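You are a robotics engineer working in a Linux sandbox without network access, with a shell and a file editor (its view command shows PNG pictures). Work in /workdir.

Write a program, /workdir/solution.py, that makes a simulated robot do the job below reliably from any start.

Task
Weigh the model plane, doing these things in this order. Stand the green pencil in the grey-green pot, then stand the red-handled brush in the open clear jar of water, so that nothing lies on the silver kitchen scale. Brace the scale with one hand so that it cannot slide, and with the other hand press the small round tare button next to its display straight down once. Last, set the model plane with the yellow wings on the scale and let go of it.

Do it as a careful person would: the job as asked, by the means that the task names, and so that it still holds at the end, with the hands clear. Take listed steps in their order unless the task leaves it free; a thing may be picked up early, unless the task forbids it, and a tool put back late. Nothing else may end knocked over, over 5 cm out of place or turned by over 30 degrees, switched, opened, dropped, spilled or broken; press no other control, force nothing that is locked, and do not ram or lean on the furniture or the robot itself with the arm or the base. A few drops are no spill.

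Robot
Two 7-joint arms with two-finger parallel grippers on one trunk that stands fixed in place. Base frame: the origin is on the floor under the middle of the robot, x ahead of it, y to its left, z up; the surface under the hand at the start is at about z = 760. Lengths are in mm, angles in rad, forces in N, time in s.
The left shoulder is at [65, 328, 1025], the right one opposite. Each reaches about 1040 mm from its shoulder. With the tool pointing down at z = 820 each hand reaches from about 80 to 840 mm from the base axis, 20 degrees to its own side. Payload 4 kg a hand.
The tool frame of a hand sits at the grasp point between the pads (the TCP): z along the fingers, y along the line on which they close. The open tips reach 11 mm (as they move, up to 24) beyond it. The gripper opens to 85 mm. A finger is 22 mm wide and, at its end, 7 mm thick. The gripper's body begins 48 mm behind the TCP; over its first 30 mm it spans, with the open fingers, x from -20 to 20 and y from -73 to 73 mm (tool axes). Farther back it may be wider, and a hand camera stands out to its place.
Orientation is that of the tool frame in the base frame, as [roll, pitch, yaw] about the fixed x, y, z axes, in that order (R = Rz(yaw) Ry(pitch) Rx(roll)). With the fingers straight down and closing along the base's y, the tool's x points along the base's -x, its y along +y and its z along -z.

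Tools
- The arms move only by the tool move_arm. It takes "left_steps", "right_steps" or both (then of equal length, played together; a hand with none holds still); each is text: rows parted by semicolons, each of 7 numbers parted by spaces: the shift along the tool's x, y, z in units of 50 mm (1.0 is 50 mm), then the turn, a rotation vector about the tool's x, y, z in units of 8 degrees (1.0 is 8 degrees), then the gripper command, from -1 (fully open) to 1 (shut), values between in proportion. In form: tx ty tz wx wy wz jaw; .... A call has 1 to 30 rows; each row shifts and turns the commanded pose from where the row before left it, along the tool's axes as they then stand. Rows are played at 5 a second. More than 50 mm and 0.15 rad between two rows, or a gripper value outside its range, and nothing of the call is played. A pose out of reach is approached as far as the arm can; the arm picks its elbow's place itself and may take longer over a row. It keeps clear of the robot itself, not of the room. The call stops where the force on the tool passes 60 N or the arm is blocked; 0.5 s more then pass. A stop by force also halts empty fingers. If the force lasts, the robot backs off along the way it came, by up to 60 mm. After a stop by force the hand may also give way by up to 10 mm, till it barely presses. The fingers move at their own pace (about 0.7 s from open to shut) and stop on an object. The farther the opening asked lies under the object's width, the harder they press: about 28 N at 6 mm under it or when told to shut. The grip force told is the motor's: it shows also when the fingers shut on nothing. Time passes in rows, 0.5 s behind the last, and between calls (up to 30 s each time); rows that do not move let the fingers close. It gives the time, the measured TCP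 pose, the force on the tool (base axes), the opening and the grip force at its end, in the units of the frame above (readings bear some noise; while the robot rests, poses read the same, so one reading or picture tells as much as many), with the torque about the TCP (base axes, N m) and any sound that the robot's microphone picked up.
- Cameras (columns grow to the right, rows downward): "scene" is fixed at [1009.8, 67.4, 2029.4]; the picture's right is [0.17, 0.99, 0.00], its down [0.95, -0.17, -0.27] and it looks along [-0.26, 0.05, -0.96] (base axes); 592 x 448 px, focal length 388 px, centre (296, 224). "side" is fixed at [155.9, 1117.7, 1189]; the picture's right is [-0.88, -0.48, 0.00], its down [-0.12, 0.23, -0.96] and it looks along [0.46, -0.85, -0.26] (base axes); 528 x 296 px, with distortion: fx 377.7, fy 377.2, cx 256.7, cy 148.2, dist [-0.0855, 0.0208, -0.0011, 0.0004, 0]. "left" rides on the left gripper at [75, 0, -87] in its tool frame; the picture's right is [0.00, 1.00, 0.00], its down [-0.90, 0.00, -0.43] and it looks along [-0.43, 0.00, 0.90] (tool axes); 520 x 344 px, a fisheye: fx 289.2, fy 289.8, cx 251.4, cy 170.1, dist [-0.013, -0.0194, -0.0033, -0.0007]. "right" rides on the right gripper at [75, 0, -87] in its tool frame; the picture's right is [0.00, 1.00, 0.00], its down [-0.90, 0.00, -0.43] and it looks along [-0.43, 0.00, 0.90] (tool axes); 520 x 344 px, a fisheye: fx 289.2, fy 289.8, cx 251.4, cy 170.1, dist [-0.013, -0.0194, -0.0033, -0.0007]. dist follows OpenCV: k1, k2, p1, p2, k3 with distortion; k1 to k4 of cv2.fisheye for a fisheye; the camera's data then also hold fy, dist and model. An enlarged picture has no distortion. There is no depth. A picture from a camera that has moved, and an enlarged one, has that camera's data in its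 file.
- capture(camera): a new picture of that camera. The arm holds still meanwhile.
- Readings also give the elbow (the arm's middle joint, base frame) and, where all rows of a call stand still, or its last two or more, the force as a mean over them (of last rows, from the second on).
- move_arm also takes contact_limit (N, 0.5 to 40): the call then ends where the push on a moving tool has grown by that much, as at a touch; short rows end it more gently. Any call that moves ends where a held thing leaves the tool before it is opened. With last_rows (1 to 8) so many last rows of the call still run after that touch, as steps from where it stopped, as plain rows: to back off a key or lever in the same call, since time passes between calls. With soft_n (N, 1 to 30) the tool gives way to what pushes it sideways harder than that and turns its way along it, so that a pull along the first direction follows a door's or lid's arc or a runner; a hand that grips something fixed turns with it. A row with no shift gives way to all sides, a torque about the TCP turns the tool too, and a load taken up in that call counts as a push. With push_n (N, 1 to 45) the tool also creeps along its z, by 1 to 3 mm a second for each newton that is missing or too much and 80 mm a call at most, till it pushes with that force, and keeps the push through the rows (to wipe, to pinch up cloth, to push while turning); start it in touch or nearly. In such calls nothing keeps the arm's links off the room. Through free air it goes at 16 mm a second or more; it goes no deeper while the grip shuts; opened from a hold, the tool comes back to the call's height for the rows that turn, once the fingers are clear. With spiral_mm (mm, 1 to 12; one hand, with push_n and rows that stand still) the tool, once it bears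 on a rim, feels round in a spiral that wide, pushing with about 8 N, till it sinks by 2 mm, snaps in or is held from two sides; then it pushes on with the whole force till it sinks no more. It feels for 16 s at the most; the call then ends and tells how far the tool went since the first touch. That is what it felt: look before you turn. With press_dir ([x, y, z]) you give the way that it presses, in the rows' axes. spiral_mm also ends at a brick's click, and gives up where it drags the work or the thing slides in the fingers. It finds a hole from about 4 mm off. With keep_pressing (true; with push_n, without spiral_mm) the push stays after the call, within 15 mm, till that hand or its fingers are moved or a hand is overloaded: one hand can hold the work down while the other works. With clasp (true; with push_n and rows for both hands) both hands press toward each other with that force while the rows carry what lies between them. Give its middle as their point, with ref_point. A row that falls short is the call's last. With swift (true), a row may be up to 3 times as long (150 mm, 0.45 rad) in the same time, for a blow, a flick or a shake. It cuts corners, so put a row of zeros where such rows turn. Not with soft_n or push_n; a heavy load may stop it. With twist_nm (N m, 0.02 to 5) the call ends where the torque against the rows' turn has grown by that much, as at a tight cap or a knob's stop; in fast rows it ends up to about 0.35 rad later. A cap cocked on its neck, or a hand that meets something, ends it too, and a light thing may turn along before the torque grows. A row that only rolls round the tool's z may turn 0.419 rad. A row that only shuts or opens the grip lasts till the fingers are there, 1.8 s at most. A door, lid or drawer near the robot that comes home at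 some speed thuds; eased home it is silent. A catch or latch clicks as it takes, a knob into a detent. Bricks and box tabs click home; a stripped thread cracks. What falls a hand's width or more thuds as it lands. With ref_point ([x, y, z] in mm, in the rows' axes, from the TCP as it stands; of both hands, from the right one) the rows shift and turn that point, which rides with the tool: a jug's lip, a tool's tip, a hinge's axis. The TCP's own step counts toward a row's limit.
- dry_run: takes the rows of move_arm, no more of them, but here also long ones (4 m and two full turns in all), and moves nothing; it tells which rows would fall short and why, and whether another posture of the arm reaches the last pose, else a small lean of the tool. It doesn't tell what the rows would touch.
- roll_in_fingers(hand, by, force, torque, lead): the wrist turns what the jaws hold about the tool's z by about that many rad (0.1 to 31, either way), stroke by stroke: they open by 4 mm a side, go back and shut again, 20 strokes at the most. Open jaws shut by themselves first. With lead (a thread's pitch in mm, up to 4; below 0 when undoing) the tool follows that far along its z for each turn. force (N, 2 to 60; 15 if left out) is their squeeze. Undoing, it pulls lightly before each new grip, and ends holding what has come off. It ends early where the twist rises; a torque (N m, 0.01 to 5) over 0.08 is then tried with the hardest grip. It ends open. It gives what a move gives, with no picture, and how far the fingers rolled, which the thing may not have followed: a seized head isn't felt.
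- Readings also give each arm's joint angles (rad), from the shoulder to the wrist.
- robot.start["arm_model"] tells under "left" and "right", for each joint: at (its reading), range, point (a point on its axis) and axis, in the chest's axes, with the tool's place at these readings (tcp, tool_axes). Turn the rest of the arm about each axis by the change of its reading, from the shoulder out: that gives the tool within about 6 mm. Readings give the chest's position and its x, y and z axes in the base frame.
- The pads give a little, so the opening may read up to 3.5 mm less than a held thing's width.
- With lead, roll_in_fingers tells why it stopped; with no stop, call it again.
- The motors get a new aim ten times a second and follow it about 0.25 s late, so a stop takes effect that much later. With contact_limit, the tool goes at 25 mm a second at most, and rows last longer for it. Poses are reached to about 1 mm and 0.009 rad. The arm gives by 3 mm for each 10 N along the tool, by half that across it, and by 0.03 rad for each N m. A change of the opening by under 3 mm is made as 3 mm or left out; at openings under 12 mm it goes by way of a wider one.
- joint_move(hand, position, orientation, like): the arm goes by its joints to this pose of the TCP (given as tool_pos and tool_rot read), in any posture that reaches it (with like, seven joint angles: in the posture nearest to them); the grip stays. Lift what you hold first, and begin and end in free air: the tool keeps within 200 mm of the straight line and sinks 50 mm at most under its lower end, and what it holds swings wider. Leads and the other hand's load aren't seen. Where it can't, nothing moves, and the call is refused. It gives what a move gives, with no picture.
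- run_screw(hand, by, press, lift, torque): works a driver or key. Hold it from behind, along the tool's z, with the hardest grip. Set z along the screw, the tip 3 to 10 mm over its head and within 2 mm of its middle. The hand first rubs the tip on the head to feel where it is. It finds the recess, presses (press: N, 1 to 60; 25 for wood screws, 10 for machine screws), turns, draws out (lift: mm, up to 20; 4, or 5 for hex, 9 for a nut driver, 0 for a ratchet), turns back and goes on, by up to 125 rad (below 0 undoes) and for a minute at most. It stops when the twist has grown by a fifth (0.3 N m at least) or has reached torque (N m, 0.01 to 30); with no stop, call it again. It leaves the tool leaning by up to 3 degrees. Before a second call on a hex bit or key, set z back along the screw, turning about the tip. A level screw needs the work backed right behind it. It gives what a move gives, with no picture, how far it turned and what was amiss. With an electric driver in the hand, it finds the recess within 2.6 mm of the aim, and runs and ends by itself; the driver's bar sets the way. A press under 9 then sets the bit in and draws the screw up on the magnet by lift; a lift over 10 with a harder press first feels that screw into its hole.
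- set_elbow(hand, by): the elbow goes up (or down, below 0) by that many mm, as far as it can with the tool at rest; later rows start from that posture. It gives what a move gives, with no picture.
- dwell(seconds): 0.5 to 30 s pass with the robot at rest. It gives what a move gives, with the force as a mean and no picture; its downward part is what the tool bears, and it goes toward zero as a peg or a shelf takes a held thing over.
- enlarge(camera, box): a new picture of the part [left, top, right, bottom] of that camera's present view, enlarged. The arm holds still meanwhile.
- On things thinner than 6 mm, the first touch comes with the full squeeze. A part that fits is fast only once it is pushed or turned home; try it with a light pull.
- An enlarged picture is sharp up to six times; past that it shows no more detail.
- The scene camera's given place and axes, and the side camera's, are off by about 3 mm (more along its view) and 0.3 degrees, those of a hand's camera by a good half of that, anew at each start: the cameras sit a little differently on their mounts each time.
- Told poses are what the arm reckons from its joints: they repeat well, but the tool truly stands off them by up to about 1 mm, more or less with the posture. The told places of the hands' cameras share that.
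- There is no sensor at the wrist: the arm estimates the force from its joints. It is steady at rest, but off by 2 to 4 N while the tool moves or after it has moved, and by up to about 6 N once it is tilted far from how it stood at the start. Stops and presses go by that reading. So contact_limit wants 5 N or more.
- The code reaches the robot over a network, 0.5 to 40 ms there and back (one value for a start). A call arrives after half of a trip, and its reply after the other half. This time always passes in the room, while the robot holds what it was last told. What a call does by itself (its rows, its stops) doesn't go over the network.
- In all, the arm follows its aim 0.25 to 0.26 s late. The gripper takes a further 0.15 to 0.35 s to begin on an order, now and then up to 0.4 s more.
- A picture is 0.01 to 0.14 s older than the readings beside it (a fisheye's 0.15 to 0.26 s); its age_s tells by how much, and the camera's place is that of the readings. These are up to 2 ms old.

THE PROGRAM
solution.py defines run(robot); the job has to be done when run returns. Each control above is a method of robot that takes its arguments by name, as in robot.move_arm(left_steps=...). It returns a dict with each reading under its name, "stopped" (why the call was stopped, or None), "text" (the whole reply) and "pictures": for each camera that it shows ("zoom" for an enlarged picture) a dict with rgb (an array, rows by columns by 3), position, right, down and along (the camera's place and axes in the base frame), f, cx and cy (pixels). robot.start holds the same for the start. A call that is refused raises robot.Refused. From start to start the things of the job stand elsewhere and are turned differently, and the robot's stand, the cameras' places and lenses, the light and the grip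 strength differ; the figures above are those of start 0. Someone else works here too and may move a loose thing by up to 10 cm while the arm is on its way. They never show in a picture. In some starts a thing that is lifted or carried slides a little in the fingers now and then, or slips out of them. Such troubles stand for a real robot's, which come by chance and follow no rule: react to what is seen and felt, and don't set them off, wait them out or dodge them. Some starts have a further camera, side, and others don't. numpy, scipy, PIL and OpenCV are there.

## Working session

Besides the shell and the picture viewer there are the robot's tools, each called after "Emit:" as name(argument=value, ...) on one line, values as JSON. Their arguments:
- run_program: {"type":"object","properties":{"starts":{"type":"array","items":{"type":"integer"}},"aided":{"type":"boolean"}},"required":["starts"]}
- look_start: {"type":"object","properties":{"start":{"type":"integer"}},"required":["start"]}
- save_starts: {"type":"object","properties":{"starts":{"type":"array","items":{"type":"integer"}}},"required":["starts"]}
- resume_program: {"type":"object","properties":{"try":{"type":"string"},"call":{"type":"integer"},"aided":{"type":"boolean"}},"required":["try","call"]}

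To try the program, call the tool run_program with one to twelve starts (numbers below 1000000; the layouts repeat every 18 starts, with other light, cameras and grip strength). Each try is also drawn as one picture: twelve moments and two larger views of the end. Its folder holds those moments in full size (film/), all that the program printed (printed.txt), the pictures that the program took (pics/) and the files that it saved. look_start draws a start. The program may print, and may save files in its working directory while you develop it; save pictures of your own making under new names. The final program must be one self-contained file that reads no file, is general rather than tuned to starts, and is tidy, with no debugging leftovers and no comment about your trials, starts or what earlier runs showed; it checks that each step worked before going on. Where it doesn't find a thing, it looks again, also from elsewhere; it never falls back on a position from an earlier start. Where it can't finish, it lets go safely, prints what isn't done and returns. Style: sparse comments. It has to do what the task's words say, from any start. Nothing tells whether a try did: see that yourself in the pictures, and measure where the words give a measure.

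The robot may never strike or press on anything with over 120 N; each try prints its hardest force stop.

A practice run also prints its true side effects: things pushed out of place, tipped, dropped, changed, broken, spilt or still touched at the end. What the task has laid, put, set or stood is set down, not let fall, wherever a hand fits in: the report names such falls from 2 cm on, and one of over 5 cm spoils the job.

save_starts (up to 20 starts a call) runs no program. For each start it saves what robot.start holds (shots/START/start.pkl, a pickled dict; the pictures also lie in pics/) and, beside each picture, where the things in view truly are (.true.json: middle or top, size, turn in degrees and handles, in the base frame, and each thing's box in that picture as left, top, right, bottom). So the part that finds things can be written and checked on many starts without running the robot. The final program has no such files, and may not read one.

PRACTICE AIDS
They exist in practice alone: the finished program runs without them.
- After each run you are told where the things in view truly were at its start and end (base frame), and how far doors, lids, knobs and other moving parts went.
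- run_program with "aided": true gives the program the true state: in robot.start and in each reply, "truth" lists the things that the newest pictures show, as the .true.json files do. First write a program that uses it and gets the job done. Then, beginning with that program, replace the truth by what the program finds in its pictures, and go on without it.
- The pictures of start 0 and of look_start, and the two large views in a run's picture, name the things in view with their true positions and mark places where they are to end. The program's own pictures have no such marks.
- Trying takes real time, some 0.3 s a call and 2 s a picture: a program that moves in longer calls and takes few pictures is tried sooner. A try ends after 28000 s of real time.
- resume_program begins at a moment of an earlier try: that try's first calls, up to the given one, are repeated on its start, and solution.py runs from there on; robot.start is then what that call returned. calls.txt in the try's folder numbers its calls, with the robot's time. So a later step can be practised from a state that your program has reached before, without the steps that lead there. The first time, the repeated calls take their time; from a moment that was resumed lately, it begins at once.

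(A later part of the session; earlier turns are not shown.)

Emit:
run_program(starts=[108,109,110,111,112,113,114,115,116,117,118,119])

```text
start 108: the program ran to its end; ended at 275 s after 195 calls; force stops 0; side effects: none; picture: runs/016_start108/film.png
truly, at the start (base frame, mm): pencil middle [419.0, 213.0, 782.0], turned -63.0 degrees; brush pot middle [364.0, -4.0, 815.0], turned 45.0 degrees; model stand middle [1178.0, 428.0, 789.0], turned 66.0 degrees; dope brush middle [475.0, 248.0, 783.0], turned -63.0 degrees; rinsing jar middle [523.0, -120.0, 804.0], turned 104.0 degrees; kitchen scale middle [430.0, 219.0, 769.0], turned -63.0 degrees; kitchen scale tare button middle [387.0, 142.0, 779.0], slid to -0.0 (shut 0.0, open 2.0); model plane middle [804.0, 362.0, 793.0], turned -58.0 degrees; paste glass middle [657.0, 499.0, 788.0], turned -90.0 degrees; rudder middle [655.0, 398.0, 761.0], turned -88.0 degrees; tissue square middle [661.0, 389.0, 761.0], its own corners [[624.0, 432.0, 760.0], [625.0, 347.0, 760.0], [699.0, 350.0, 760.0], [696.0, 427.0, 760.0]], 100% lying open; wing frame middle [680.0, -69.0, 762.0], turned -86.0 degrees; paste brush middle [683.0, 621.0, 799.0], turned -101.0 degrees; wheel middle [656.0, 253.0, 761.0], turned -70.0 degrees; tissue scrap middle [655.0, 209.0, 780.0], its own corners [[628.0, 196.0, 793.0], [680.0, 213.0, 801.0], [679.0, 227.0, 768.0], [629.0, 211.0, 761.0]], 41% lying open; tissue scrap middle [664.0, 246.0, 762.0], its own corners [[653.0, 282.0, 762.0], [624.0, 249.0, 761.0], [681.0, 212.0, 760.0], [700.0, 242.0, 761.0]], 100% lying open
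truly, at the end (base frame, mm): pencil middle [356.0, -13.0, 841.0], turned 56.0 degrees; brush pot middle [364.0, -4.0, 815.0], turned 45.0 degrees; model stand middle [1178.0, 428.0, 789.0], turned 66.0 degrees; dope brush middle [526.0, -141.0, 847.0], turned 87.0 degrees; rinsing jar middle [523.0, -120.0, 804.0], turned 104.0 degrees; kitchen scale middle [430.0, 219.0, 769.0], turned -63.0 degrees; kitchen scale tare button middle [387.0, 142.0, 779.0], slid to -0.0 (shut 0.0, open 2.0); model plane middle [451.0, 247.0, 811.0], turned -13.0 degrees
truly, parts that move: kitchen scale tare button slides from 0 (shut) to 2 (open) mm: -0 at the start, -0 to 2 on the way, -0 at the end; water mister trigger turns from 0 (shut) to 20 (open) degrees: -0 at the start, -0 to -0 on the way, -0 at the end; dial turns from 0 (shut) to 355 (open) degrees: 0 at the start, 0 to 0 on the way, 0 at the end
Done: the plane lies on the tared scale.

start 109: the program ran to its end; ended at 305 s after 218 calls; force stops 0; side effects: none; picture: runs/016_start109/film.png
truly, at the start (base frame, mm): pencil middle [469.0, 1.0, 782.0], turned -81.0 degrees; brush pot middle [568.0, -305.0, 815.0], turned -113.0 degrees; model stand middle [1188.0, 275.0, 789.0], turned -20.0 degrees; dope brush middle [533.0, 16.0, 783.0], turned -81.0 degrees; rinsing jar middle [380.0, -269.0, 804.0], turned -37.0 degrees; kitchen scale middle [481.0, 3.0, 769.0], turned -81.0 degrees; kitchen scale tare button middle [416.0, -57.0, 779.0], slid to -0.0 (shut 0.0, open 2.0); model plane middle [804.0, 362.0, 793.0], turned -58.0 degrees
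truly, at the end (base frame, mm): pencil middle [574.0, -315.0, 841.0], turned 118.0 degrees; brush pot middle [568.0, -305.0, 815.0], turned -113.0 degrees; model stand middle [1188.0, 275.0, 789.0], turned -20.0 degrees; dope brush middle [365.0, -283.0, 846.0], turned 46.0 degrees; rinsing jar middle [380.0, -269.0, 804.0], turned -37.0 degrees; kitchen scale middle [429.0, 63.0, 769.0], turned -82.0 degrees; kitchen scale tare button middle [363.0, 5.0, 779.0], slid to -0.0 (shut 0.0, open 2.0); model plane middle [462.0, 97.0, 811.0], turned -25.0 degrees
truly, parts that move: kitchen scale tare button slides from 0 (shut) to 2 (open) mm: -0 at the start, -0 to 2 on the way, -0 at the end; water mister trigger turns from 0 (shut) to 20 (open) degrees: -0 at the start, -0 to -0 on the way, -0 at the end; dial turns from 0 (shut) to 355 (open) degrees: 0 at the start, 0 to 0 on the way, 0 at the end
Setback: the scale has been moved.
Done: the plane lies on the tared scale.

start 110: the program ran to its end; ended at 268 s after 198 calls; force stops 0; side effects: none; picture: runs/016_start110/film.png
truly, at the start (base frame, mm): pencil middle [462.0, 173.0, 782.0], turned -45.0 degrees; brush pot middle [469.0, -336.0, 815.0], turned -141.0 degrees; model stand middle [1193.0, 270.0, 789.0], turned 143.0 degrees; dope brush middle [504.0, 223.0, 783.0], turned -45.0 degrees; rinsing jar middle [355.0, -277.0, 804.0], turned 99.0 degrees; kitchen scale middle [470.0, 182.0, 769.0], turned -45.0 degrees; kitchen scale tare button middle [453.0, 95.0, 779.0], slid to -0.0 (shut 0.0, open 2.0); model plane middle [804.0, 362.0, 793.0], turned -58.0 degrees; tissue scrap middle [655.0, 209.0, 780.0], its own corners [[628.0, 196.0, 793.0], [680.0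, 213.0, 801.0], [679.0, 227.0, 768.0], [629.0, 211.0, 761.0]], 41% lying open; wheel on a stick middle [657.0, 208.0, 776.0], turned 17.0 degrees; wheel middle [656.0, 253.0, 761.0], turned -70.0 degrees; tissue scrap middle [664.0, 246.0, 762.0], its own corners [[653.0, 282.0, 762.0], [624.0, 249.0, 761.0], [681.0, 212.0, 760.0], [700.0, 242.0, 761.0]], 100% lying open
truly, at the end (base frame, mm): pencil middle [466.0, -347.0, 841.0], turned 70.0 degrees; brush pot middle [469.0, -336.0, 815.0], turned -141.0 degrees; model stand middle [1193.0, 270.0, 789.0], turned 143.0 degrees; dope brush middle [345.0, -295.0, 846.0], turned 60.0 degrees; rinsing jar middle [355.0, -277.0, 804.0], turned 99.0 degrees; kitchen scale middle [470.0, 182.0, 769.0], turned -45.0 degrees; kitchen scale tare button middle [453.0, 95.0, 779.0], slid to -0.0 (shut 0.0, open 2.0); model plane middle [481.0, 225.0, 811.0], turned -1.0 degrees
truly, parts that move: kitchen scale tare button slides from 0 (shut) to 2 (open) mm: -0 at the start, -0 to 2 on the way, -0 at the end; water mister trigger turns from 0 (shut) to 20 (open) degrees: -0 at the start, -0 to -0 on the way, -0 at the end
Done: the plane lies on the tared scale.

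start 111: the program ran to its end; ended at 279 s after 173 calls; force stops 0; side effects: none; picture: runs/016_start111/film.png
truly, at the start (base frame, mm): pencil middle [420.0, 45.0, 782.0], turned -60.0 degrees; brush pot middle [524.0, -246.0, 815.0], turned -49.0 degrees; model stand middle [1152.0, 224.0, 789.0], turned 148.0 degrees; dope brush middle [473.0, 82.0, 783.0], turned -60.0 degrees; rinsing jar middle [466.0, -352.0, 804.0], turned 93.0 degrees; kitchen scale middle [430.0, 51.0, 769.0], turned -60.0 degrees; kitchen scale tare button middle [391.0, -28.0, 779.0], slid to -0.0 (shut 0.0, open 2.0); model plane middle [754.0, 362.0, 793.0], turned -58.0 degrees; tissue scrap middle [605.0, 209.0, 780.0], its own corners [[578.0, 196.0, 793.0], [630.0, 213.0, 801.0], [629.0, 227.0, 768.0], [579.0, 211.0, 761.0]], 41% lying open; wheel on a stick middle [607.0, 208.0, 776.0], turned 17.0 degrees; cocktail stick middle [617.0, 179.0, 769.0], turned 17.0 degrees; wheel middle [606.0, 253.0, 761.0], turned -70.0 degrees; tissue scrap middle [614.0, 246.0, 762.0], its own corners [[603.0, 282.0, 762.0], [574.0, 249.0, 761.0], [631.0, 212.0, 760.0], [650.0, 242.0, 761.0]], 100% lying open; wing frame middle [630.0, -70.0, 762.0], turned -86.0 degrees; wing tissue middle [620.0, -275.0, 760.0], its own corners [[588.0, -185.0, 760.0], [578.0, -360.0, 760.0], [652.0, -364.0, 760.0], [662.0, -189.0, 760.0]], 100% lying open
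truly, at the end (base frame, mm): pencil middle [531.0, -256.0, 841.0], turned 129.0 degrees; brush pot middle [524.0, -246.0, 815.0], turned -49.0 degrees; model stand middle [1152.0, 224.0, 789.0], turned 148.0 degrees; dope brush middle [483.0, -364.0, 846.0], turned 151.0 degrees; rinsing jar middle [466.0, -352.0, 804.0], turned 93.0 degrees; kitchen scale middle [430.0, 51.0, 769.0], turned -60.0 degrees; kitchen scale tare button middle [391.0, -28.0, 779.0], slid to -0.0 (shut 0.0, open 2.0); model plane middle [460.0, 82.0, 811.0], turned -36.0 degrees
truly, parts that move: kitchen scale tare button slides from 0 (shut) to 2 (open) mm: -0 at the start, -0 to 2 on the way, -0 at the end; water mister trigger turns from 0 (shut) to 20 (open) degrees: -0 at the start, -0 to -0 on the way, -0 at the end; dial turns from 0 (shut) to 355 (open) degrees: 0 at the start, 0 to 0 on the way, 0 at the end
Done: the plane lies on the tared scale.

start 112: the program ran to its end; ended at 272 s after 185 calls; force stops 0; side effects: none; picture: runs/016_start112/film.png
truly, at the start (base frame, mm): pencil middle [411.0, 96.0, 782.0], turned -99.0 degrees; brush pot middle [400.0, -466.0, 815.0], turned 102.0 degrees; model stand middle [1106.0, 397.0, 789.0], turned -26.0 degrees; dope brush middle [476.0, 90.0, 783.0], turned -99.0 degrees; rinsing jar middle [314.0, -203.0, 804.0], turned -162.0 degrees; kitchen scale middle [423.0, 94.0, 769.0], turned -99.0 degrees; kitchen scale tare button middle [342.0, 58.0, 779.0], slid to -0.0 (shut 0.0, open 2.0); model plane middle [754.0, 262.0, 793.0], turned -58.0 degrees; tissue scrap middle [605.0, 109.0, 780.0], its own corners [[578.0, 96.0, 793.0], [630.0, 113.0, 801.0], [629.0, 127.0, 768.0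], [579.0, 111.0, 761.0]], 41% lying open; wheel on a stick middle [607.0, 108.0, 776.0], turned 17.0 degrees; wheel middle [606.0, 153.0, 761.0], turned -70.0 degrees; tissue scrap middle [614.0, 146.0, 762.0], its own corners [[603.0, 182.0, 762.0], [574.0, 149.0, 761.0], [631.0, 112.0, 760.0], [650.0, 142.0, 761.0]], 100% lying open; tissue square middle [611.0, 289.0, 761.0], its own corners [[574.0, 332.0, 760.0], [575.0, 247.0, 760.0], [649.0, 250.0, 760.0], [646.0, 327.0, 760.0]], 100% lying open; rudder middle [605.0, 297.0, 761.0], turned -88.0 degrees; paste glass middle [607.0, 399.0, 788.0], turned -90.0 degrees
truly, at the end (base frame, mm): pencil middle [401.0, -478.0, 841.0], turned 88.0 degrees; brush pot middle [400.0, -466.0, 815.0], turned 102.0 degrees; model stand middle [1106.0, 397.0, 789.0], turned -26.0 degrees; dope brush middle [299.0, -217.0, 846.0], turned 44.0 degrees; rinsing jar middle [314.0, -203.0, 804.0], turned -162.0 degrees; kitchen scale middle [423.0, 94.0, 769.0], turned -99.0 degrees; kitchen scale tare button middle [342.0, 58.0, 779.0], slid to -0.0 (shut 0.0, open 2.0); model plane middle [444.0, 120.0, 811.0], turned -13.0 degrees
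truly, parts that move: kitchen scale tare button slides from 0 (shut) to 2 (open) mm: -0 at the start, -0 to 2 on the way, -0 at the end
Done: the plane lies on the tared scale.

start 113: the program ran to its end; ended at 270 s after 180 calls; force stops 0; side effects: none; picture: runs/016_start113/film.png
truly, at the start (base frame, mm): pencil middle [443.0, 176.0, 782.0], turned -89.0 degrees; brush pot middle [585.0, -374.0, 815.0], turned -6.0 degrees; model stand middle [1188.0, 404.0, 789.0], turned 48.0 degrees; dope brush middle [508.0, 182.0, 783.0], turned -89.0 degrees; rinsing jar middle [403.0, -380.0, 804.0], turned 17.0 degrees; kitchen scale middle [455.0, 176.0, 769.0], turned -89.0 degrees; kitchen scale tare button middle [382.0, 126.0, 779.0], slid to -0.0 (shut 0.0, open 2.0); model plane middle [804.0, 312.0, 793.0], turned -58.0 degrees; wing frame middle [680.0, -120.0, 762.0], turned -86.0 degrees; tissue scrap middle [655.0, 159.0, 780.0], its own corners [[628.0, 146.0, 793.0], [680.0, 163.0, 801.0], [679.0, 177.0, 768.0], [629.0, 161.0, 761.0]], 41% lying open; wheel on a stick middle [657.0, 158.0, 776.0], turned 17.0 degrees; wing tissue middle [670.0, -325.0, 760.0], its own corners [[638.0, -235.0, 760.0], [628.0, -410.0, 760.0], [702.0, -414.0, 760.0], [712.0, -239.0, 760.0]], 100% lying open; wheel middle [656.0, 203.0, 761.0], turned -70.0 degrees; tissue scrap middle [664.0, 196.0, 762.0], its own corners [[653.0, 232.0, 762.0], [624.0, 199.0, 761.0], [681.0, 162.0, 760.0], [700.0, 192.0, 761.0]], 100% lying open; cocktail stick middle [667.0, 129.0, 769.0], turned 17.0 degrees
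truly, at the end (base frame, mm): pencil middle [585.0, -386.0, 841.0], turned 101.0 degrees; brush pot middle [585.0, -374.0, 815.0], turned -6.0 degrees; model stand middle [1188.0, 404.0, 789.0], turned 48.0 degrees; dope brush middle [396.0, -400.0, 846.0], turned 76.0 degrees; rinsing jar middle [403.0, -380.0, 804.0], turned 17.0 degrees; kitchen scale middle [455.0, 176.0, 769.0], turned -89.0 degrees; kitchen scale tare button middle [382.0, 126.0, 779.0], slid to -0.0 (shut 0.0, open 2.0); model plane middle [476.0, 208.0, 811.0], turned -12.0 degrees
truly, parts that move: kitchen scale tare button slides from 0 (shut) to 2 (open) mm: -0 at the start, -0 to 2 on the way, -0 at the end; dial turns from 0 (shut) to 355 (open) degrees: 0 at the start, 0 to 0 on the way, 0 at the end
Done: the plane lies on the tared scale.

start 114: the program ran to its end; ended at 318 s after 222 calls; force stops 0; side effects: none; picture: runs/016_start114/film.png
truly, at the start (base frame, mm): pencil middle [363.0, 29.0, 782.0], turned -100.0 degrees; brush pot middle [494.0, -250.0, 815.0], turned 91.0 degrees; model stand middle [1133.0, 385.0, 789.0], turned 109.0 degrees; dope brush middle [428.0, 23.0, 783.0], turned -100.0 degrees; rinsing jar middle [536.0, -144.0, 804.0], turned 168.0 degrees; kitchen scale middle [375.0, 27.0, 769.0], turned -100.0 degrees; kitchen scale tare button middle [294.0, -8.0, 779.0], slid to -0.0 (shut 0.0, open 2.0); model plane middle [754.0, 312.0, 793.0], turned -58.0 degrees; tissue scrap middle [605.0, 159.0, 780.0], its own corners [[578.0, 146.0, 793.0], [630.0, 163.0, 801.0], [629.0, 177.0, 768.0], [579.0, 161.0, 761.0]], 41% lying open; wheel on a stick middle [607.0, 158.0, 776.0], turned 17.0 degrees; wheel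 middle [606.0, 203.0, 761.0], turned -70.0 degrees; tissue scrap middle [614.0, 196.0, 762.0], its own corners [[603.0, 232.0, 762.0], [574.0, 199.0, 761.0], [631.0, 162.0, 760.0], [650.0, 192.0, 761.0]], 100% lying open; tissue square middle [611.0, 339.0, 761.0], its own corners [[574.0, 382.0, 760.0], [575.0, 297.0, 760.0], [649.0, 300.0, 760.0], [646.0, 377.0, 760.0]], 100% lying open; rudder middle [605.0, 347.0, 761.0], turned -88.0 degrees
truly, at the end (base frame, mm): pencil middle [493.0, -262.0, 841.0], turned 71.0 degrees; brush pot middle [494.0, -250.0, 815.0], turned 91.0 degrees; model stand middle [1133.0, 385.0, 789.0], turned 109.0 degrees; dope brush middle [535.0, -165.0, 847.0], turned 75.0 degrees; rinsing jar middle [536.0, -144.0, 804.0], turned 168.0 degrees; kitchen scale middle [374.0, 82.0, 769.0], turned -100.0 degrees; kitchen scale tare button middle [293.0, 47.0, 779.0], slid to -0.0 (shut 0.0, open 2.0); model plane middle [405.0, 108.0, 811.0], turned -24.0 degrees
truly, parts that move: kitchen scale tare button slides from 0 (shut) to 2 (open) mm: -0 at the start, -0 to 2 on the way, -0 at the end; dial turns from 0 (shut) to 355 (open) degrees: 0 at the start, 0 to 0 on the way, 0 at the end; water mister trigger turns from 0 (shut) to 20 (open) degrees: -0 at the start, -0 to -0 on the way, -0 at the end
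Setback: the scale has been moved.
Done: the plane lies on the tared scale.

start 115: the program ran to its end; ended at 284 s after 178 calls; force stops 0; side effects: none; picture: runs/016_start115/film.png
truly, at the start (base frame, mm): pencil middle [536.0, -45.0, 782.0], turned -92.0 degrees; brush pot middle [507.0, -442.0, 815.0], turned 140.0 degrees; model stand middle [1118.0, 318.0, 789.0], turned -178.0 degrees; dope brush middle [601.0, -42.0, 783.0], turned -92.0 degrees; rinsing jar middle [580.0, -214.0, 804.0], turned 137.0 degrees; kitchen scale middle [548.0, -45.0, 769.0], turned -92.0 degrees; kitchen scale tare button middle [473.0, -91.0, 779.0], slid to -0.0 (shut 0.0, open 2.0); model plane middle [854.0, 262.0, 793.0], turned -58.0 degrees; tissue scrap middle [705.0, 109.0, 780.0], its own corners [[678.0, 96.0, 793.0], [730.0, 113.0, 801.0], [729.0, 127.0, 768.0], [679.0, 111.0, 761.0]], 41% lying open; wheel on a stick middle [707.0, 108.0, 776.0], turned 17.0 degrees; wheel middle [706.0, 153.0, 761.0], turned -70.0 degrees
truly, at the end (base frame, mm): pencil middle [506.0, -454.0, 841.0], turned 92.0 degrees; brush pot middle [507.0, -442.0, 815.0], turned 140.0 degrees; model stand middle [1118.0, 318.0, 789.0], turned -178.0 degrees; dope brush middle [580.0, -235.0, 846.0], turned 90.0 degrees; rinsing jar middle [580.0, -214.0, 804.0], turned 137.0 degrees; kitchen scale middle [548.0, -45.0, 769.0], turned -92.0 degrees; kitchen scale tare button middle [473.0, -91.0, 779.0], slid to -0.0 (shut 0.0, open 2.0); model plane middle [591.0, -62.0, 811.0], turned -117.0 degrees
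truly, parts that move: kitchen scale tare button slides from 0 (shut) to 2 (open) mm: -0 at the start, -0 to 2 on the way, -0 at the end; water mister trigger turns from 0 (shut) to 20 (open) degrees: -0 at the start, -0 to -0 on the way, -0 at the end; dial turns from 0 (shut) to 355 (open) degrees: 0 at the start, 0 to 0 on the way, 0 at the end
Done: the plane lies on the tared scale.

start 116: the program ran to its end; ended at 279 s after 182 calls; force stops 0; side effects: none; picture: runs/016_start116/film.png
truly, at the start (base frame, mm): pencil middle [429.0, -70.0, 782.0], turned -73.0 degrees; brush pot middle [427.0, -266.0, 815.0], turned 13.0 degrees; model stand middle [1183.0, 122.0, 789.0], turned 70.0 degrees; dope brush middle [489.0, -46.0, 783.0], turned -73.0 degrees; rinsing jar middle [499.0, -437.0, 804.0], turned -123.0 degrees; kitchen scale middle [440.0, -66.0, 769.0], turned -73.0 degrees; kitchen scale tare button middle [384.0, -134.0, 779.0], slid to -0.0 (shut 0.0, open 2.0); model plane middle [804.0, 262.0, 793.0], turned -58.0 degrees; tissue scrap middle [655.0, 109.0, 780.0], its own corners [[628.0, 96.0, 793.0], [680.0, 113.0, 801.0], [679.0, 127.0, 768.0], [629.0, 111.0, 761.0]], 41% lying open; wheel on a stick middle [657.0, 108.0, 776.0], turned 17.0 degrees; cocktail stick middle [667.0, 79.0, 769.0], turned 17.0 degrees; wheel middle [656.0, 153.0, 761.0], turned -70.0 degrees; tissue scrap middle [664.0, 146.0, 762.0], its own corners [[653.0, 182.0, 762.0], [624.0, 149.0, 761.0], [681.0, 112.0, 760.0], [700.0, 142.0, 761.0]], 100% lying open; tissue square middle [661.0, 289.0, 761.0], its own corners [[624.0, 332.0, 760.0], [625.0, 247.0, 760.0], [699.0, 250.0, 760.0], [696.0, 327.0, 760.0]], 100% lying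 open; wing frame middle [680.0, -170.0, 762.0], turned -86.0 degrees; rudder middle [655.0, 297.0, 761.0], turned -88.0 degrees
truly, at the end (base frame, mm): pencil middle [433.0, -277.0, 841.0], turned 113.0 degrees; brush pot middle [427.0, -266.0, 815.0], turned 13.0 degrees; model stand middle [1183.0, 122.0, 789.0], turned 70.0 degrees; dope brush middle [509.0, -419.0, 846.0], turned -118.0 degrees; rinsing jar middle [499.0, -437.0, 804.0], turned -123.0 degrees; kitchen scale middle [440.0, -66.0, 769.0], turned -73.0 degrees; kitchen scale tare button middle [384.0, -134.0, 779.0], slid to -0.0 (shut 0.0, open 2.0); model plane middle [460.0, -29.0, 811.0], turned -14.0 degrees
truly, parts that move: kitchen scale tare button slides from 0 (shut) to 2 (open) mm: -0 at the start, -0 to 2 on the way, -0 at the end; water mister trigger turns from 0 (shut) to 20 (open) degrees: -0 at the start, -0 to -0 on the way, -0 at the end; dial turns from 0 (shut) to 355 (open) degrees: 0 at the start, 0 to 0 on the way, 0 at the end
Done: the plane lies on the tared scale.

start 117: the program ran to its end; ended at 258 s after 185 calls; force stops 0; side effects: none; picture: runs/016_start117/film.png
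truly, at the start (base frame, mm): pencil middle [474.0, 135.0, 782.0], turned -113.0 degrees; brush pot middle [554.0, -222.0, 815.0], turned -159.0 degrees; model stand middle [1231.0, 287.0, 789.0], turned 7.0 degrees; dope brush middle [536.0, 114.0, 783.0], turned -113.0 degrees; rinsing jar middle [376.0, -440.0, 804.0], turned -40.0 degrees; kitchen scale middle [485.0, 130.0, 769.0], turned -113.0 degrees; kitchen scale tare button middle [398.0, 114.0, 779.0], slid to -0.0 (shut 0.0, open 2.0); model plane middle [804.0, 262.0, 793.0], turned -58.0 degrees; tissue scrap middle [655.0, 109.0, 780.0], its own corners [[628.0, 96.0, 793.0], [680.0, 113.0, 801.0], [679.0, 127.0, 768.0], [629.0, 111.0, 761.0]], 41% lying open; wheel on a stick middle [657.0, 108.0, 776.0], turned 17.0 degrees; wheel middle [656.0, 153.0, 761.0], turned -70.0 degrees; tissue scrap middle [664.0, 146.0, 762.0], its own corners [[653.0, 182.0, 762.0], [624.0, 149.0, 761.0], [681.0, 112.0, 760.0], [700.0, 142.0, 761.0]], 100% lying open; rudder middle [655.0, 297.0, 761.0], turned -88.0 degrees; tissue square middle [661.0, 289.0, 761.0], its own corners [[624.0, 332.0, 760.0], [625.0, 247.0, 760.0], [699.0, 250.0, 760.0], [696.0, 327.0, 760.0]], 100% lying open
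truly, at the end (base frame, mm): pencil middle [556.0, -234.0, 841.0], turned 87.0 degrees; brush pot middle [554.0, -222.0, 815.0], turned -159.0 degrees; model stand middle [1231.0, 287.0, 789.0], turned 7.0 degrees; dope brush middle [376.0, -461.0, 846.0], turned 93.0 degrees; rinsing jar middle [376.0, -440.0, 804.0], turned -40.0 degrees; kitchen scale middle [485.0, 130.0, 769.0], turned -113.0 degrees; kitchen scale tare button middle [398.0, 114.0, 779.0], slid to -0.0 (shut 0.0, open 2.0); model plane middle [534.0, 136.0, 811.0], turned -70.0 degrees
truly, parts that move: kitchen scale tare button slides from 0 (shut) to 2 (open) mm: -0 at the start, -0 to 2 on the way, -0 at the end; water mister trigger turns from 0 (shut) to 20 (open) degrees: -0 at the start, -0 to -0 on the way, -0 at the end; dial turns from 0 (shut) to 355 (open) degrees: 0 at the start, 0 to 0 on the way, 0 at the end
Done: the plane lies on the tared scale.

start 118: the program ran to its end; ended at 311 s after 207 calls; force stops 0; side effects: none; picture: runs/016_start118/film.png
truly, at the start (base frame, mm): pencil middle [418.0, 28.0, 782.0], turned -75.0 degrees; brush pot middle [571.0, -385.0, 815.0], turned -49.0 degrees; model stand middle [1234.0, 312.0, 789.0], turned -8.0 degrees; dope brush middle [480.0, 49.0, 783.0], turned -75.0 degrees; rinsing jar middle [645.0, -148.0, 804.0], turned -102.0 degrees; kitchen scale middle [430.0, 31.0, 769.0], turned -75.0 degrees; kitchen scale tare button middle [371.0, -35.0, 779.0], slid to -0.0 (shut 0.0, open 2.0); model plane middle [854.0, 312.0, 793.0], turned -58.0 degrees; tissue scrap middle [705.0, 159.0, 780.0], its own corners [[678.0, 146.0, 793.0], [730.0, 163.0, 801.0], [729.0, 177.0, 768.0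], [679.0, 161.0, 761.0]], 41% lying open; wheel on a stick middle [707.0, 158.0, 776.0], turned 17.0 degrees; wheel middle [706.0, 203.0, 761.0], turned -70.0 degrees; tissue scrap middle [714.0, 196.0, 762.0], its own corners [[703.0, 232.0, 762.0], [674.0, 199.0, 761.0], [731.0, 162.0, 760.0], [750.0, 192.0, 761.0]], 100% lying open
truly, at the end (base frame, mm): pencil middle [580.0, -393.0, 841.0], turned 149.0 degrees; brush pot middle [571.0, -385.0, 815.0], turned -49.0 degrees; model stand middle [1234.0, 312.0, 789.0], turned -8.0 degrees; dope brush middle [658.0, -164.0, 846.0], turned 133.0 degrees; rinsing jar middle [645.0, -148.0, 804.0], turned -102.0 degrees; kitchen scale middle [465.0, 93.0, 769.0], turned -74.0 degrees; kitchen scale tare button middle [408.0, 25.0, 779.0], slid to -0.0 (shut 0.0, open 2.0); model plane middle [497.0, 124.0, 811.0], turned -36.0 degrees
truly, parts that move: kitchen scale tare button slides from 0 (shut) to 2 (open) mm: -0 at the start, -0 to 2 on the way, -0 at the end; dial turns from 0 (shut) to 355 (open) degrees: 0 at the start, 0 to 0 on the way, 0 at the end; water mister trigger turns from 0 (shut) to 20 (open) degrees: -0 at the start, -0 to -0 on the way, -0 at the end
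Setback: the bracing hand did not find the scale.
Done: the plane lies on the tared scale.

start 119: the program ran to its end; ended at 321 s after 213 calls; force stops 0; side effects: none; picture: runs/016_start119/film.png
truly, at the start (base frame, mm): pencil middle [480.0, 264.0, 782.0], turned -64.0 degrees; brush pot middle [597.0, -120.0, 815.0], turned -92.0 degrees; model stand middle [1177.0, 390.0, 789.0], turned -82.0 degrees; dope brush middle [537.0, 296.0, 783.0], turned -64.0 degrees; rinsing jar middle [443.0, -150.0, 804.0], turned 57.0 degrees; kitchen scale middle [491.0, 269.0, 769.0], turned -64.0 degrees; kitchen scale tare button middle [445.0, 193.0, 779.0], slid to -0.0 (shut 0.0, open 2.0); model plane middle [854.0, 312.0, 793.0], turned -58.0 degrees; paste glass middle [707.0, 449.0, 788.0], turned -90.0 degrees; rudder middle [705.0, 347.0, 761.0], turned -88.0 degrees; tissue square middle [711.0, 339.0, 761.0], its own corners [[674.0, 382.0, 760.0], [675.0, 297.0, 760.0], [749.0, 300.0, 760.0], [746.0, 377.0, 760.0]], 100% lying open; wheel middle [706.0, 203.0, 761.0], turned -70.0 degrees; tissue scrap middle [705.0, 159.0, 780.0], its own corners [[678.0, 146.0, 793.0], [730.0, 163.0, 801.0], [729.0, 177.0, 768.0], [679.0, 161.0, 761.0]], 41% lying open; tissue scrap middle [714.0, 196.0, 762.0], its own corners [[703.0, 232.0, 762.0], [674.0, 199.0, 761.0], [731.0, 162.0, 760.0], [750.0, 192.0, 761.0]], 100% lying open; wheel on a stick middle [707.0, 158.0, 776.0], turned 17.0 degrees; paste brush middle [734.0, 570.0, 799.0], turned -101.0 degrees
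truly, at the end (base frame, mm): pencil middle [609.0, -122.0, 841.0], turned 176.0 degrees; brush pot middle [597.0, -120.0, 815.0], turned -92.0 degrees; model stand middle [1177.0, 390.0, 789.0], turned -82.0 degrees; dope brush middle [438.0, -170.0, 846.0], turned 73.0 degrees; rinsing jar middle [443.0, -150.0, 804.0], turned 57.0 degrees; kitchen scale middle [491.0, 269.0, 769.0], turned -64.0 degrees; kitchen scale tare button middle [445.0, 193.0, 779.0], slid to -0.0 (shut 0.0, open 2.0); model plane middle [515.0, 305.0, 811.0], turned -12.0 degrees
truly, parts that move: kitchen scale tare button slides from 0 (shut) to 2 (open) mm: -0 at the start, -0 to 2 on the way, -0 at the end; dial turns from 0 (shut) to 355 (open) degrees: 0 at the start, 0 to 0 on the way, 0 at the end; water mister trigger turns from 0 (shut) to 20 (open) degrees: -0 at the start, -0 to -0 on the way, -0 at the end
Setback: it slipped out of the fingers.
Done: the plane lies on the tared scale.
```

```bash
cd /workdir && ls runs | tail -15 && cat dev/mont.py && ls runs/016_start119 runs/016_start119/pics | head -80 && cat runs/016_start119/printed.txt | head -50
```

```text
015_start17
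015_start3
015_start5
016_start108
016_start109
016_start110
016_start111
016_start112
016_start113
016_start114
016_start115
016_start116
016_start117
016_start118
016_start119
import cv2,numpy as np,sys,glob
def mont(ims,cols,out,size=None,labels=None):
    size=size or (max(i.shape[1] for i in ims),max(i.shape[0] for i in ims))
    t=[]
    for k,i in enumerate(ims):
        if i.ndim==2: i=cv2.cvtColor(i,cv2.COLOR_GRAY2BGR)
        s=min(size[0]/i.shape[1],size[1]/i.shape[0])
        j=cv2.resize(i,(int(i.shape[1]*s),int(i.shape[0]*s)),interpolation=cv2.INTER_AREA if s<1 else cv2.INTER_CUBIC)
        c=np.zeros((size[1],size[0],3),np.uint8); c[:j.shape[0],:j.shape[1]]=j
        if labels: cv2.putText(c,str(labels[k]),(3,14),0,.5,(0,0,0),3);cv2.putText(c,str(labels[k]),(3,14),0,.5,(0,255,255),1)
        t.append(c)
    while len(t)%cols: t.append(np.zeros_like(t[0]))
    cv2.imwrite(out,np.vstack([np.hstack(t[i:i+cols]) for i in range(0,len(t),cols)]))
if __name__=='__main__':
    fs=sys.argv[4:]
    mont([cv2.imread(f) for f in fs],int(sys.argv[2]),sys.argv[1],tuple(map(int,sys.argv[3].split('x'))) if 'x' in sys.argv[3] else None,[f.split('/')[1][-12:]+' '+f.split('/')[-1][:-4] for f in fs])
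runs/016_start119:
calls.txt
film
film.png
pics
printed.txt
solution.py

runs/016_start119/pics:
000_left.json
000_left.png
000_right.json
000_right.png
000_scene.json
000_scene.png
000_side.json
000_side.png
006_zoom.json
006_zoom.png
007_zoom.json
007_zoom.png
008_zoom.json
008_zoom.png
009_zoom.json
009_zoom.png
010_zoom.json
010_zoom.png
011_zoom.json
011_zoom.png
012_zoom.json
012_zoom.png
013_zoom.json
013_zoom.png
015_zoom.json
015_zoom.png
016_zoom.json
016_zoom.png
022_left.json
022_left.png
024_left.json
024_left.png
036_zoom.json
036_zoom.png
037_zoom.json
037_zoom.png
039_zoom.json
039_zoom.png
040_zoom.json
040_zoom.png
043_zoom.json
043_zoom.png
044_right.json
044_right.png
045_zoom.json
045_zoom.png
046_zoom.json
046_zoom.png
047_zoom.json
047_zoom.png
048_zoom.json
048_zoom.png
056_zoom.json
056_zoom.png
057_zoom.json
057_zoom.png
058_zoom.json
058_zoom.png
059_zoom.json
059_zoom.png
060_zoom.json
060_zoom.png
061_zoom.json
061_zoom.png
062_zoom.json
062_zoom.png
063_zoom.json
063_zoom.png
064_zoom.json
064_zoom.png
065_zoom.json
Setback: it slipped out of the fingers.
Done: the plane lies on the tared scale.
```

```bash
cd /workdir && sed -n 1,420p solution.py
```

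```text
"""Weigh the model plane: clear the scale, tare it while bracing it, set the plane on it."""
from collections import namedtuple
from contextlib import suppress
from functools import partial
from itertools import product
from operator import itemgetter

import cv2
import numpy as np
from scipy.spatial.transform import Rotation

TABLE = 760.0
CLUTTER = 85.0
EAST, NORTH, UP = np.eye(3)
HANDS = ("left", "right")
OTHER = {"left": "right", "right": "left"}
WIDE_OPEN = 85.0
FINGERTIP = np.array([0.0, 0.0, 24.2])
# Spheres (x, y, z, radius) round the hand in the tool frame: camera, knuckles, body, wrist.
HAND_SPHERES = np.array([
    [75, 0, -95, 30], [0, 45, -42, 28], [0, -45, -42, 28], [0, 0, -95, 45],
    [0, 0, -160, 50], [45, 0, -175, 45], [0, 0, -235, 50]], float)
TRUNK = (0.0, 0.0, 70.0, 2200.0)


class Trouble(Exception):
    """A step did not go as planned."""


# ---------------------------------------------------------------- geometry

def unit(v):
    return np.asarray(v, float) / np.linalg.norm(v)


def heading(angle):
    return np.array([np.cos(angle), np.sin(angle), 0.0])


def bearing(v):
    return float(np.arctan2(v[1], v[0]))


def at_height(point, z):
    return np.array([point[0], point[1], z], float)


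def apart(a, b):
    return float(np.hypot(a[0] - b[0], a[1] - b[1]))


def turn(axis, angle):
    return Rotation.from_rotvec(np.asarray(axis) * angle).as_matrix()


def circle(count):
    return np.arange(count) * 2 * np.pi / count


def leaning(azimuth, tilt, roll=0.0):
    """Tool axes with the fingers tilted toward azimuth; at roll 0 the camera is on that side."""
    return Rotation.from_euler("ZYZ", [azimuth, np.pi - tilt, np.pi + roll]).as_matrix()


def lowest_corner(R):
    """The lowest point of the fingertips, in the tool frame, for a tool with these axes."""
    return FINGERTIP - EAST * 11 * np.sign(R[2, 0].round(2))


class Pose(namedtuple("Pose", "p R")):
    @classmethod
    def placing(cls, local, target, R):
        """The pose with axes R that brings the point `local` of its frame to `target`."""
        return cls(np.asarray(target, float) - R @ local, R)

    @classmethod
    def flat(cls, p, yaw):
        return cls(np.asarray(p, float), turn(UP, yaw))

    @property
    def yaw(self):
        return bearing(self.R[:, 0])

    def shifted(self, by):
        return Pose(self.p + by, self.R)

    def angles(self):
        """Roll, pitch and yaw about the fixed axes."""
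        M = turn(UP, -self.yaw) @ self.R
        return [float(np.arctan2(-M[1, 2], M[1, 1])), float(np.arctan2(-M[2, 0], M[0, 0])), self.yaw]

    def world(self, local):
        return np.asarray(local, float) @ self.R.T + self.p

    def local(self, point):
        return (np.asarray(point, float) - self.p) @ self.R

    def carrying(self, inner):
        return Pose(self.world(inner.p), self.R @ inner.R)

    def seeing(self, other):
        return Pose(self.local(other.p), self.R.T @ other.R)

    def twist_to(self, other):
        return Rotation.from_matrix(self.R.T @ other.R).as_rotvec()

    def toward(self, other, share):
        return Pose(self.p + (other.p - self.p) * share, self.R @ turn(self.twist_to(other), share))

    def near(self, other, mm, rad):
        return (np.linalg.norm(self.p - other.p) < mm
                and np.linalg.norm(self.twist_to(other)) < rad)


def spheres(points, radius):
    points = np.reshape(points, (-1, 3))
    return np.column_stack([points, np.broadcast_to(radius, len(points))])


def gap_to_posts(balls, posts):
    """Least gap between spheres and upright cylinders given as (x, y, radius, top)."""
    posts = np.reshape(posts, (-1, 4))
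    side = np.linalg.norm(balls[:, None, :2] - posts[:, :2], axis=2) - posts[:, 2]
    above = balls[:, None, 2] - posts[:, 3]
    return float((np.hypot(side.clip(0), above.clip(0)) - balls[:, 3:]).min(initial=999))


def gap_between(a, b):
    return float((np.linalg.norm(a[:, None, :3] - b[:, :3], axis=2) - a[:, 3:] - b[:, 3]).min())


def gap_to_sight(balls, eye, points):
    """Least gap between spheres and the lines of sight from the eye to the points."""
    rays = np.reshape(points, (-1, 3)) - eye
    offset = balls[:, None, :3] - eye
    share = ((offset * rays).sum(2) / (rays ** 2).sum(1)).clip(0, 1)
    return float((np.linalg.norm(offset - share[..., None] * rays, axis=2) - balls[:, 3:]).min())


def ring(centre, radius, count=8):
    return np.array([centre + radius * heading(a) for a in circle(count)])


# ---------------------------------------------------------------- the arms

class Chain:
    """Kinematics of one arm."""

    def __init__(self, start, hand):
        model = start["arm_model"][hand]
        chest = Pose(np.array(start["chest position"]), np.array(start["chest axes"]).T)
        self.at = np.array(model["at"])
        self.low, self.high = np.array(model["range"]).T
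        self.low[3] += 0.2
        self.points = chest.world(model["point"])
        self.axes = np.array([unit(chest.R @ a) for a in model["axis"]])
        self.tool = Pose(chest.world(model["tcp"]), chest.R @ np.array(model["tool_axes"]).T)
        self.upright, points, axes = self.forward(np.zeros(7))
        self.signs = np.sign(axes.sum(1))
        self.shoulder = at_height(points[0], points[1, 2])
        self.lengths = np.diff([*points[1::2, 2], self.upright.p[2]])

    def forward(self, q):
        """The tool's pose and each joint's point and axis."""
        R, shift, points, axes = np.eye(3), np.zeros(3), [], []
        turns = Rotation.from_rotvec(self.axes * (q - self.at)[:, None]).as_matrix()
        for point, axis, step in zip(self.points, self.axes, turns):
            points.append(R @ point + shift)
            axes.append(R @ axis)
            R = R @ step
            shift = points[-1] - R @ point
        return Pose(R @ self.tool.p + shift, R @ self.tool.R), np.array(points), np.array(axes)

    def posture(self, pose, bend):
        """Joint angles with the elbow up and the wrist bent to one side (+1 or -1), or None."""
        upper, fore, hand = self.lengths
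        wrist = pose.p - hand * pose.R[:, 2] - self.shoulder
        cosine = (wrist @ wrist - upper ** 2 - fore ** 2) / (2 * upper * fore)
        if abs(cosine) > 1:
            return None
        swing, elbow = bearing(wrist), np.arccos(cosine)
        lift = (np.arctan2(np.hypot(*wrist[:2]), wrist[2])
                - np.arctan2(fore * np.sin(elbow), upper + fore * cosine))
        M = Rotation.from_euler("ZY", [swing, lift + elbow]).as_matrix().T @ pose.R @ self.upright.R.T
        q = self.signs * [swing, lift, 0.0, elbow, np.arctan2(bend * M[1, 2], bend * M[0, 2]),
                          bend * np.arccos(M[2, 2].clip(-1, 1)),
                          np.arctan2(bend * M[2, 1], -bend * M[2, 0])]
        return q if self.margin(q) > 0.1 and abs(swing) < 1.75 else None

    def margin(self, q):
        return float(min((q - self.low).min(), (self.high - q).min()))

    def follow(self, q, pose):
        """The joint angles that a straight move from q to the pose roughly ends in."""
        for _ in range(25):
            now, points, axes = self.forward(q)
            error = np.r_[(pose.p - now.p) / 300, now.R @ now.twist_to(pose)]
            J = np.vstack([np.cross(axes, now.p - points).T / 300, axes.T])
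            q = q + 0.3 * J.T @ np.linalg.solve(J @ J.T + 0.003 * np.eye(6), error)
        return q

    def body(self, q, opening, load=()):
        """Spheres round the hand, the arm's links, the fingers and the points of a load."""
        pose, points, _ = self.forward(q)
        fingers = [[0, side * (opening / 2 + 4), z] for side in (1, -1) for z in (-12, 10)]
        return np.vstack([spheres(pose.world(HAND_SPHERES[:, :3]), HAND_SPHERES[:, 3]),
                          spheres(np.linspace(points[5], points[3], 6), 55),
                          spheres(np.linspace(points[3], points[1], 7), 58),
                          spheres(pose.world([*fingers, *load]), 14)])


Plan = namedtuple("Plan", "cost hand bend poses postures body")


def cheapest(plans):
    return sorted((plan for plan in plans if plan), key=lambda plan: plan.cost)


class Arms:
    """Moves the two arms, clear of each other and of the things that stand on the table."""

    def __init__(self, robot):
        self.robot = robot
        self.readings = dict(robot.start)
        self.chain = {hand: Chain(robot.start, hand) for hand in HANDS}
        self.aim = {hand: self.pose(hand) for hand in HANDS}
        self.asked = dict.fromkeys(HANDS, WIDE_OPEN)
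        self.load = dict.fromkeys(HANDS, ())
        self.parked = dict.fromkeys(HANDS, False)
        self.posts = {}

    def pose(self, hand):
        return Pose(np.array(self.readings[hand + "_tool_pos"], float),
                    Rotation.from_euler("xyz", self.readings[hand + "_tool_rot"]).as_matrix())

    def joints(self, hand):
        return np.array(self.readings[hand + "_joint angles"], float)

    def lift_force(self, hand):
        return self.readings[hand + "_contact_force"][2]

    def opening(self, hand):
        return self.readings[hand + "_opening"]

    def squeeze(self, hand):
        return self.readings[hand + "_grip_force"]

    def holds(self, hand):
        return self.opening(hand) > 1.5 and self.squeeze(hand) > 3

    def body(self, hand):
        return self.chain[hand].body(self.joints(hand), self.asked[hand], self.load[hand])

    def obstacles(self, skip=None):
        return [post for thing, posts in self.posts.items() if thing is not skip for post in posts]

    def note(self, reply):
        self.readings.update(reply)
        return reply

    def wait(self, seconds):
        return self.note(self.robot.dwell(seconds=seconds))

    def play(self, hand, poses, step=40.0, rest=0, **options):
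        """Straight moves through the poses at `step` mm a row, then `rest` still rows."""
        rows, jaw, here = [], 1 - 2 * self.asked[hand] / WIDE_OPEN, self.aim[hand]
        for goal in poses:
            shift, twist = goal.p - here.p, here.twist_to(goal)
            count = int(max(np.linalg.norm(shift) / step, np.linalg.norm(twist) / 0.11)) + 1
            for i in range(count):
                R = here.R @ turn(twist, i / count)
                rows.append([*(shift @ R / count / 50), *(np.degrees(twist) / count / 8), jaw])
            here = goal
        rows += [[0] * 6 + [jaw]] * rest
        for first in range(0, len(rows), 30):
            text = "; ".join(" ".join(f"{x:.5f}" for x in row) for row in rows[first:first + 30])
            reply = self.note(self.robot.move_arm(**{hand + "_steps": text}, **options))
            if reply["stopped"]:
                break
        lost = reply["stopped"] or not here.near(self.pose(hand), 8, 0.04)
        self.aim[hand] = self.pose(hand) if lost else here
        self.parked[hand] &= not poses
        return reply

    def confirm(self, hand, reply, goal):
        if len(self.load[hand]) and not self.holds(hand):
            raise Trouble("it slipped out of the fingers")
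        if not goal.near(self.pose(hand), 8, 0.04):
            raise Trouble(f"the {hand} arm did not get there ({reply['stopped'] or 'out of reach'})")

    def move(self, hand, *poses, **options):
        self.confirm(hand, self.play(hand, poses, **options), poses[-1])

    def nudge(self, hand, by, **options):
        return self.play(hand, [self.aim[hand].shifted(by)], **options)

    def grip(self, hand, opening):
        if opening != self.asked[hand]:
            self.asked[hand] = opening
            self.play(hand, [], rest=2)

    def release(self, hand, opening):
        self.load[hand] = ()
        self.grip(hand, opening)

    def touch_down(self, hand, depth):
        """Sinks in small steps until the hand is borne; the aim is left where it just touches."""
        free = self.lift_force(hand)
        lag = self.pose(hand).p[2] - self.aim[hand].p[2]
        for _ in range(int(np.ceil(depth / 2.5))):
            self.nudge(hand, -2.5 * UP, rest=2)
            held_up = self.pose(hand).p[2] - self.aim[hand].p[2] - lag
            push = self.lift_force(hand) - free
            if (held_up > 1.2 and push > 2.5) or push > 7:
                return self.aim[hand].shifted(UP * max(held_up, 0.0))
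        return None

    def plan(self, hand, poses, opening, beside=None, skip=None):
        """The better posture for a run of poses near each other, or None if neither is clear."""
        chain, posts, plans = self.chain[hand], [TRUNK, *self.obstacles(skip)], []
        for bend in (1, -1):
            qs = [chain.posture(pose, bend) for pose in poses]
            if any(q is None for q in qs) or np.abs(np.diff(qs, axis=0)).max(initial=0) > 1.7:
                continue
            body = np.vstack([chain.body(q, opening) for q in qs])
            bulk = body[body[:, 3] > 20]
            gaps = [gap_to_posts(body, posts), (bulk[:, 2] - bulk[:, 3]).min() - TABLE - 15]
            if beside is not None:
                gaps.append(gap_between(body, beside) - 15)
            if min(gaps) > 3:
                cost = (2 * np.exp(-min(map(chain.margin, qs)) / 0.25)
                        + 2 * np.exp(-min(abs(q[5]) for q in qs) / 0.3)
                        + 2 * np.exp(-np.array(gaps) / 25).sum()
                        + 0.1 * np.abs(qs[0] - self.joints(hand)).max() + 0.6 * (bend < 0))
                plans.append(Plan(cost, hand, bend, poses, qs, body))
        return next(iter(cheapest(plans)), None)

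    def sweep(self, hand, first, last, load, count=30):
        """Spheres round the arm all along a swing from one posture to another."""
        return np.vstack([self.chain[hand].body(q, self.asked[hand], load)
                          for q in np.linspace(first, last, count)])

    def way_is_clear(self, hand, first, last, other):
        swept = self.sweep(hand, first, last, self.load[hand])
        return (gap_to_posts(swept, self.obstacles()) > 25
                and (swept[:, 2] - swept[:, 3]).min() > TABLE + CLUTTER
                and gap_between(swept, other) > min(20, gap_between(self.body(hand), other) - 3))

    def swing(self, hand, last):
        """Turns all joints evenly to the posture, in legs that each keep near a straight line."""
        chain, first = self.chain[hand], self.joints(hand)
        path = np.array([chain.forward(q)[0].p for q in np.linspace(first, last, 15)])
        stray = np.linalg.norm(path - np.linspace(path[0], path[-1], 15), axis=1).max()
        if stray < 150 and path[:, 2].min() > min(path[0, 2], path[-1, 2]) - 35:
            end = chain.forward(last)[0]
            with suppress(self.robot.Refused):
                reply = self.note(self.robot.joint_move(
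                    hand=hand, position=end.p.tolist(), orientation=end.angles(), like=last.tolist()))
                self.parked[hand] = False
                self.aim[hand] = end if end.near(self.pose(hand), 4, 0.02) else self.pose(hand)
                self.confirm(hand, reply, end)
                return True
        return (np.abs(last - first).max() > 0.4 and self.swing(hand, (first + last) / 2)
                and self.swing(hand, last))

    def route_to(self, plan, beside=None):
        """How far to rise, the posture to swing to and how far to come down; None if no way is clear."""
        chain, here = self.chain[plan.hand], self.aim[plan.hand]
        other = self.body(OTHER[plan.hand]) if beside is None else beside
        starts, ends = [], []
        for lift in range(0, 301, 50):
            first = chain.follow(self.joints(plan.hand), here.shifted(UP * lift))
            if chain.forward(first)[0].near(here.shifted(UP * lift), 5, 0.03):
                starts.append((lift, first))
            last = chain.posture(plan.poses[0].shifted(UP * lift), plan.bend)
            if last is not None:
                ends.append((lift, last))
        for (rise, first), (drop, last) in sorted(product(starts, ends), key=lambda w: w[0][0] + w[1][0]):
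            if self.way_is_clear(plan.hand, first, last, other):
                return rise, last, drop
        return None

    def take_up(self, plans, purpose):
        """Goes to the first pose of the best plan that there is a way to."""
        for plan in cheapest(plans)[:8]:
            rise, posture, drop = self.route_to(plan) or (0, None, 0)
            if rise:
                self.move(plan.hand, self.aim[plan.hand].shifted(UP * rise))
            if posture is not None and self.swing(plan.hand, posture):
                if drop:
                    self.move(plan.hand, plan.poses[0])
                return plan
        raise Trouble(f"no arm can get into place to {purpose}")

    def park(self, hand):
        """Swings the arm to its own side, out of the cameras' view of the table."""
        if not self.parked[hand]:
            chain, roll = self.chain[hand], self.joints(hand)[6]
            swing = np.sign(chain.shoulder[1]) * 1.3 * chain.signs[0]
            postures = [np.array([swing, lift, 0, 1.6, 0, 1.5, last]) for lift in (0.1, -0.15)
                        for last in (roll - roll.clip(-1.2, 1.2), roll.clip(-2.6, 2.6))]
            self.take_up([Plan(rank, hand, 1, [chain.forward(q)[0]], [q], None)
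                          for rank, q in enumerate(postures)], "rest")
            self.parked[hand] = True


    def park_both(self):
        """Parks the arms in whichever order leaves each a clear way."""
        for hand in HANDS * 2:
            with suppress(Trouble):
                self.park(hand)

# ---------------------------------------------------------------- what the things look like

# Places in a thing's frame that show a kind of evidence; edges carry their direction as a phase.
Mark = namedtuple("Mark", "weight kind z points phases")


def patch(weight, kind, xs, ys, z=0.0):
    points = np.array([complex(x, y) for x, y in product(xs, ys)])
```

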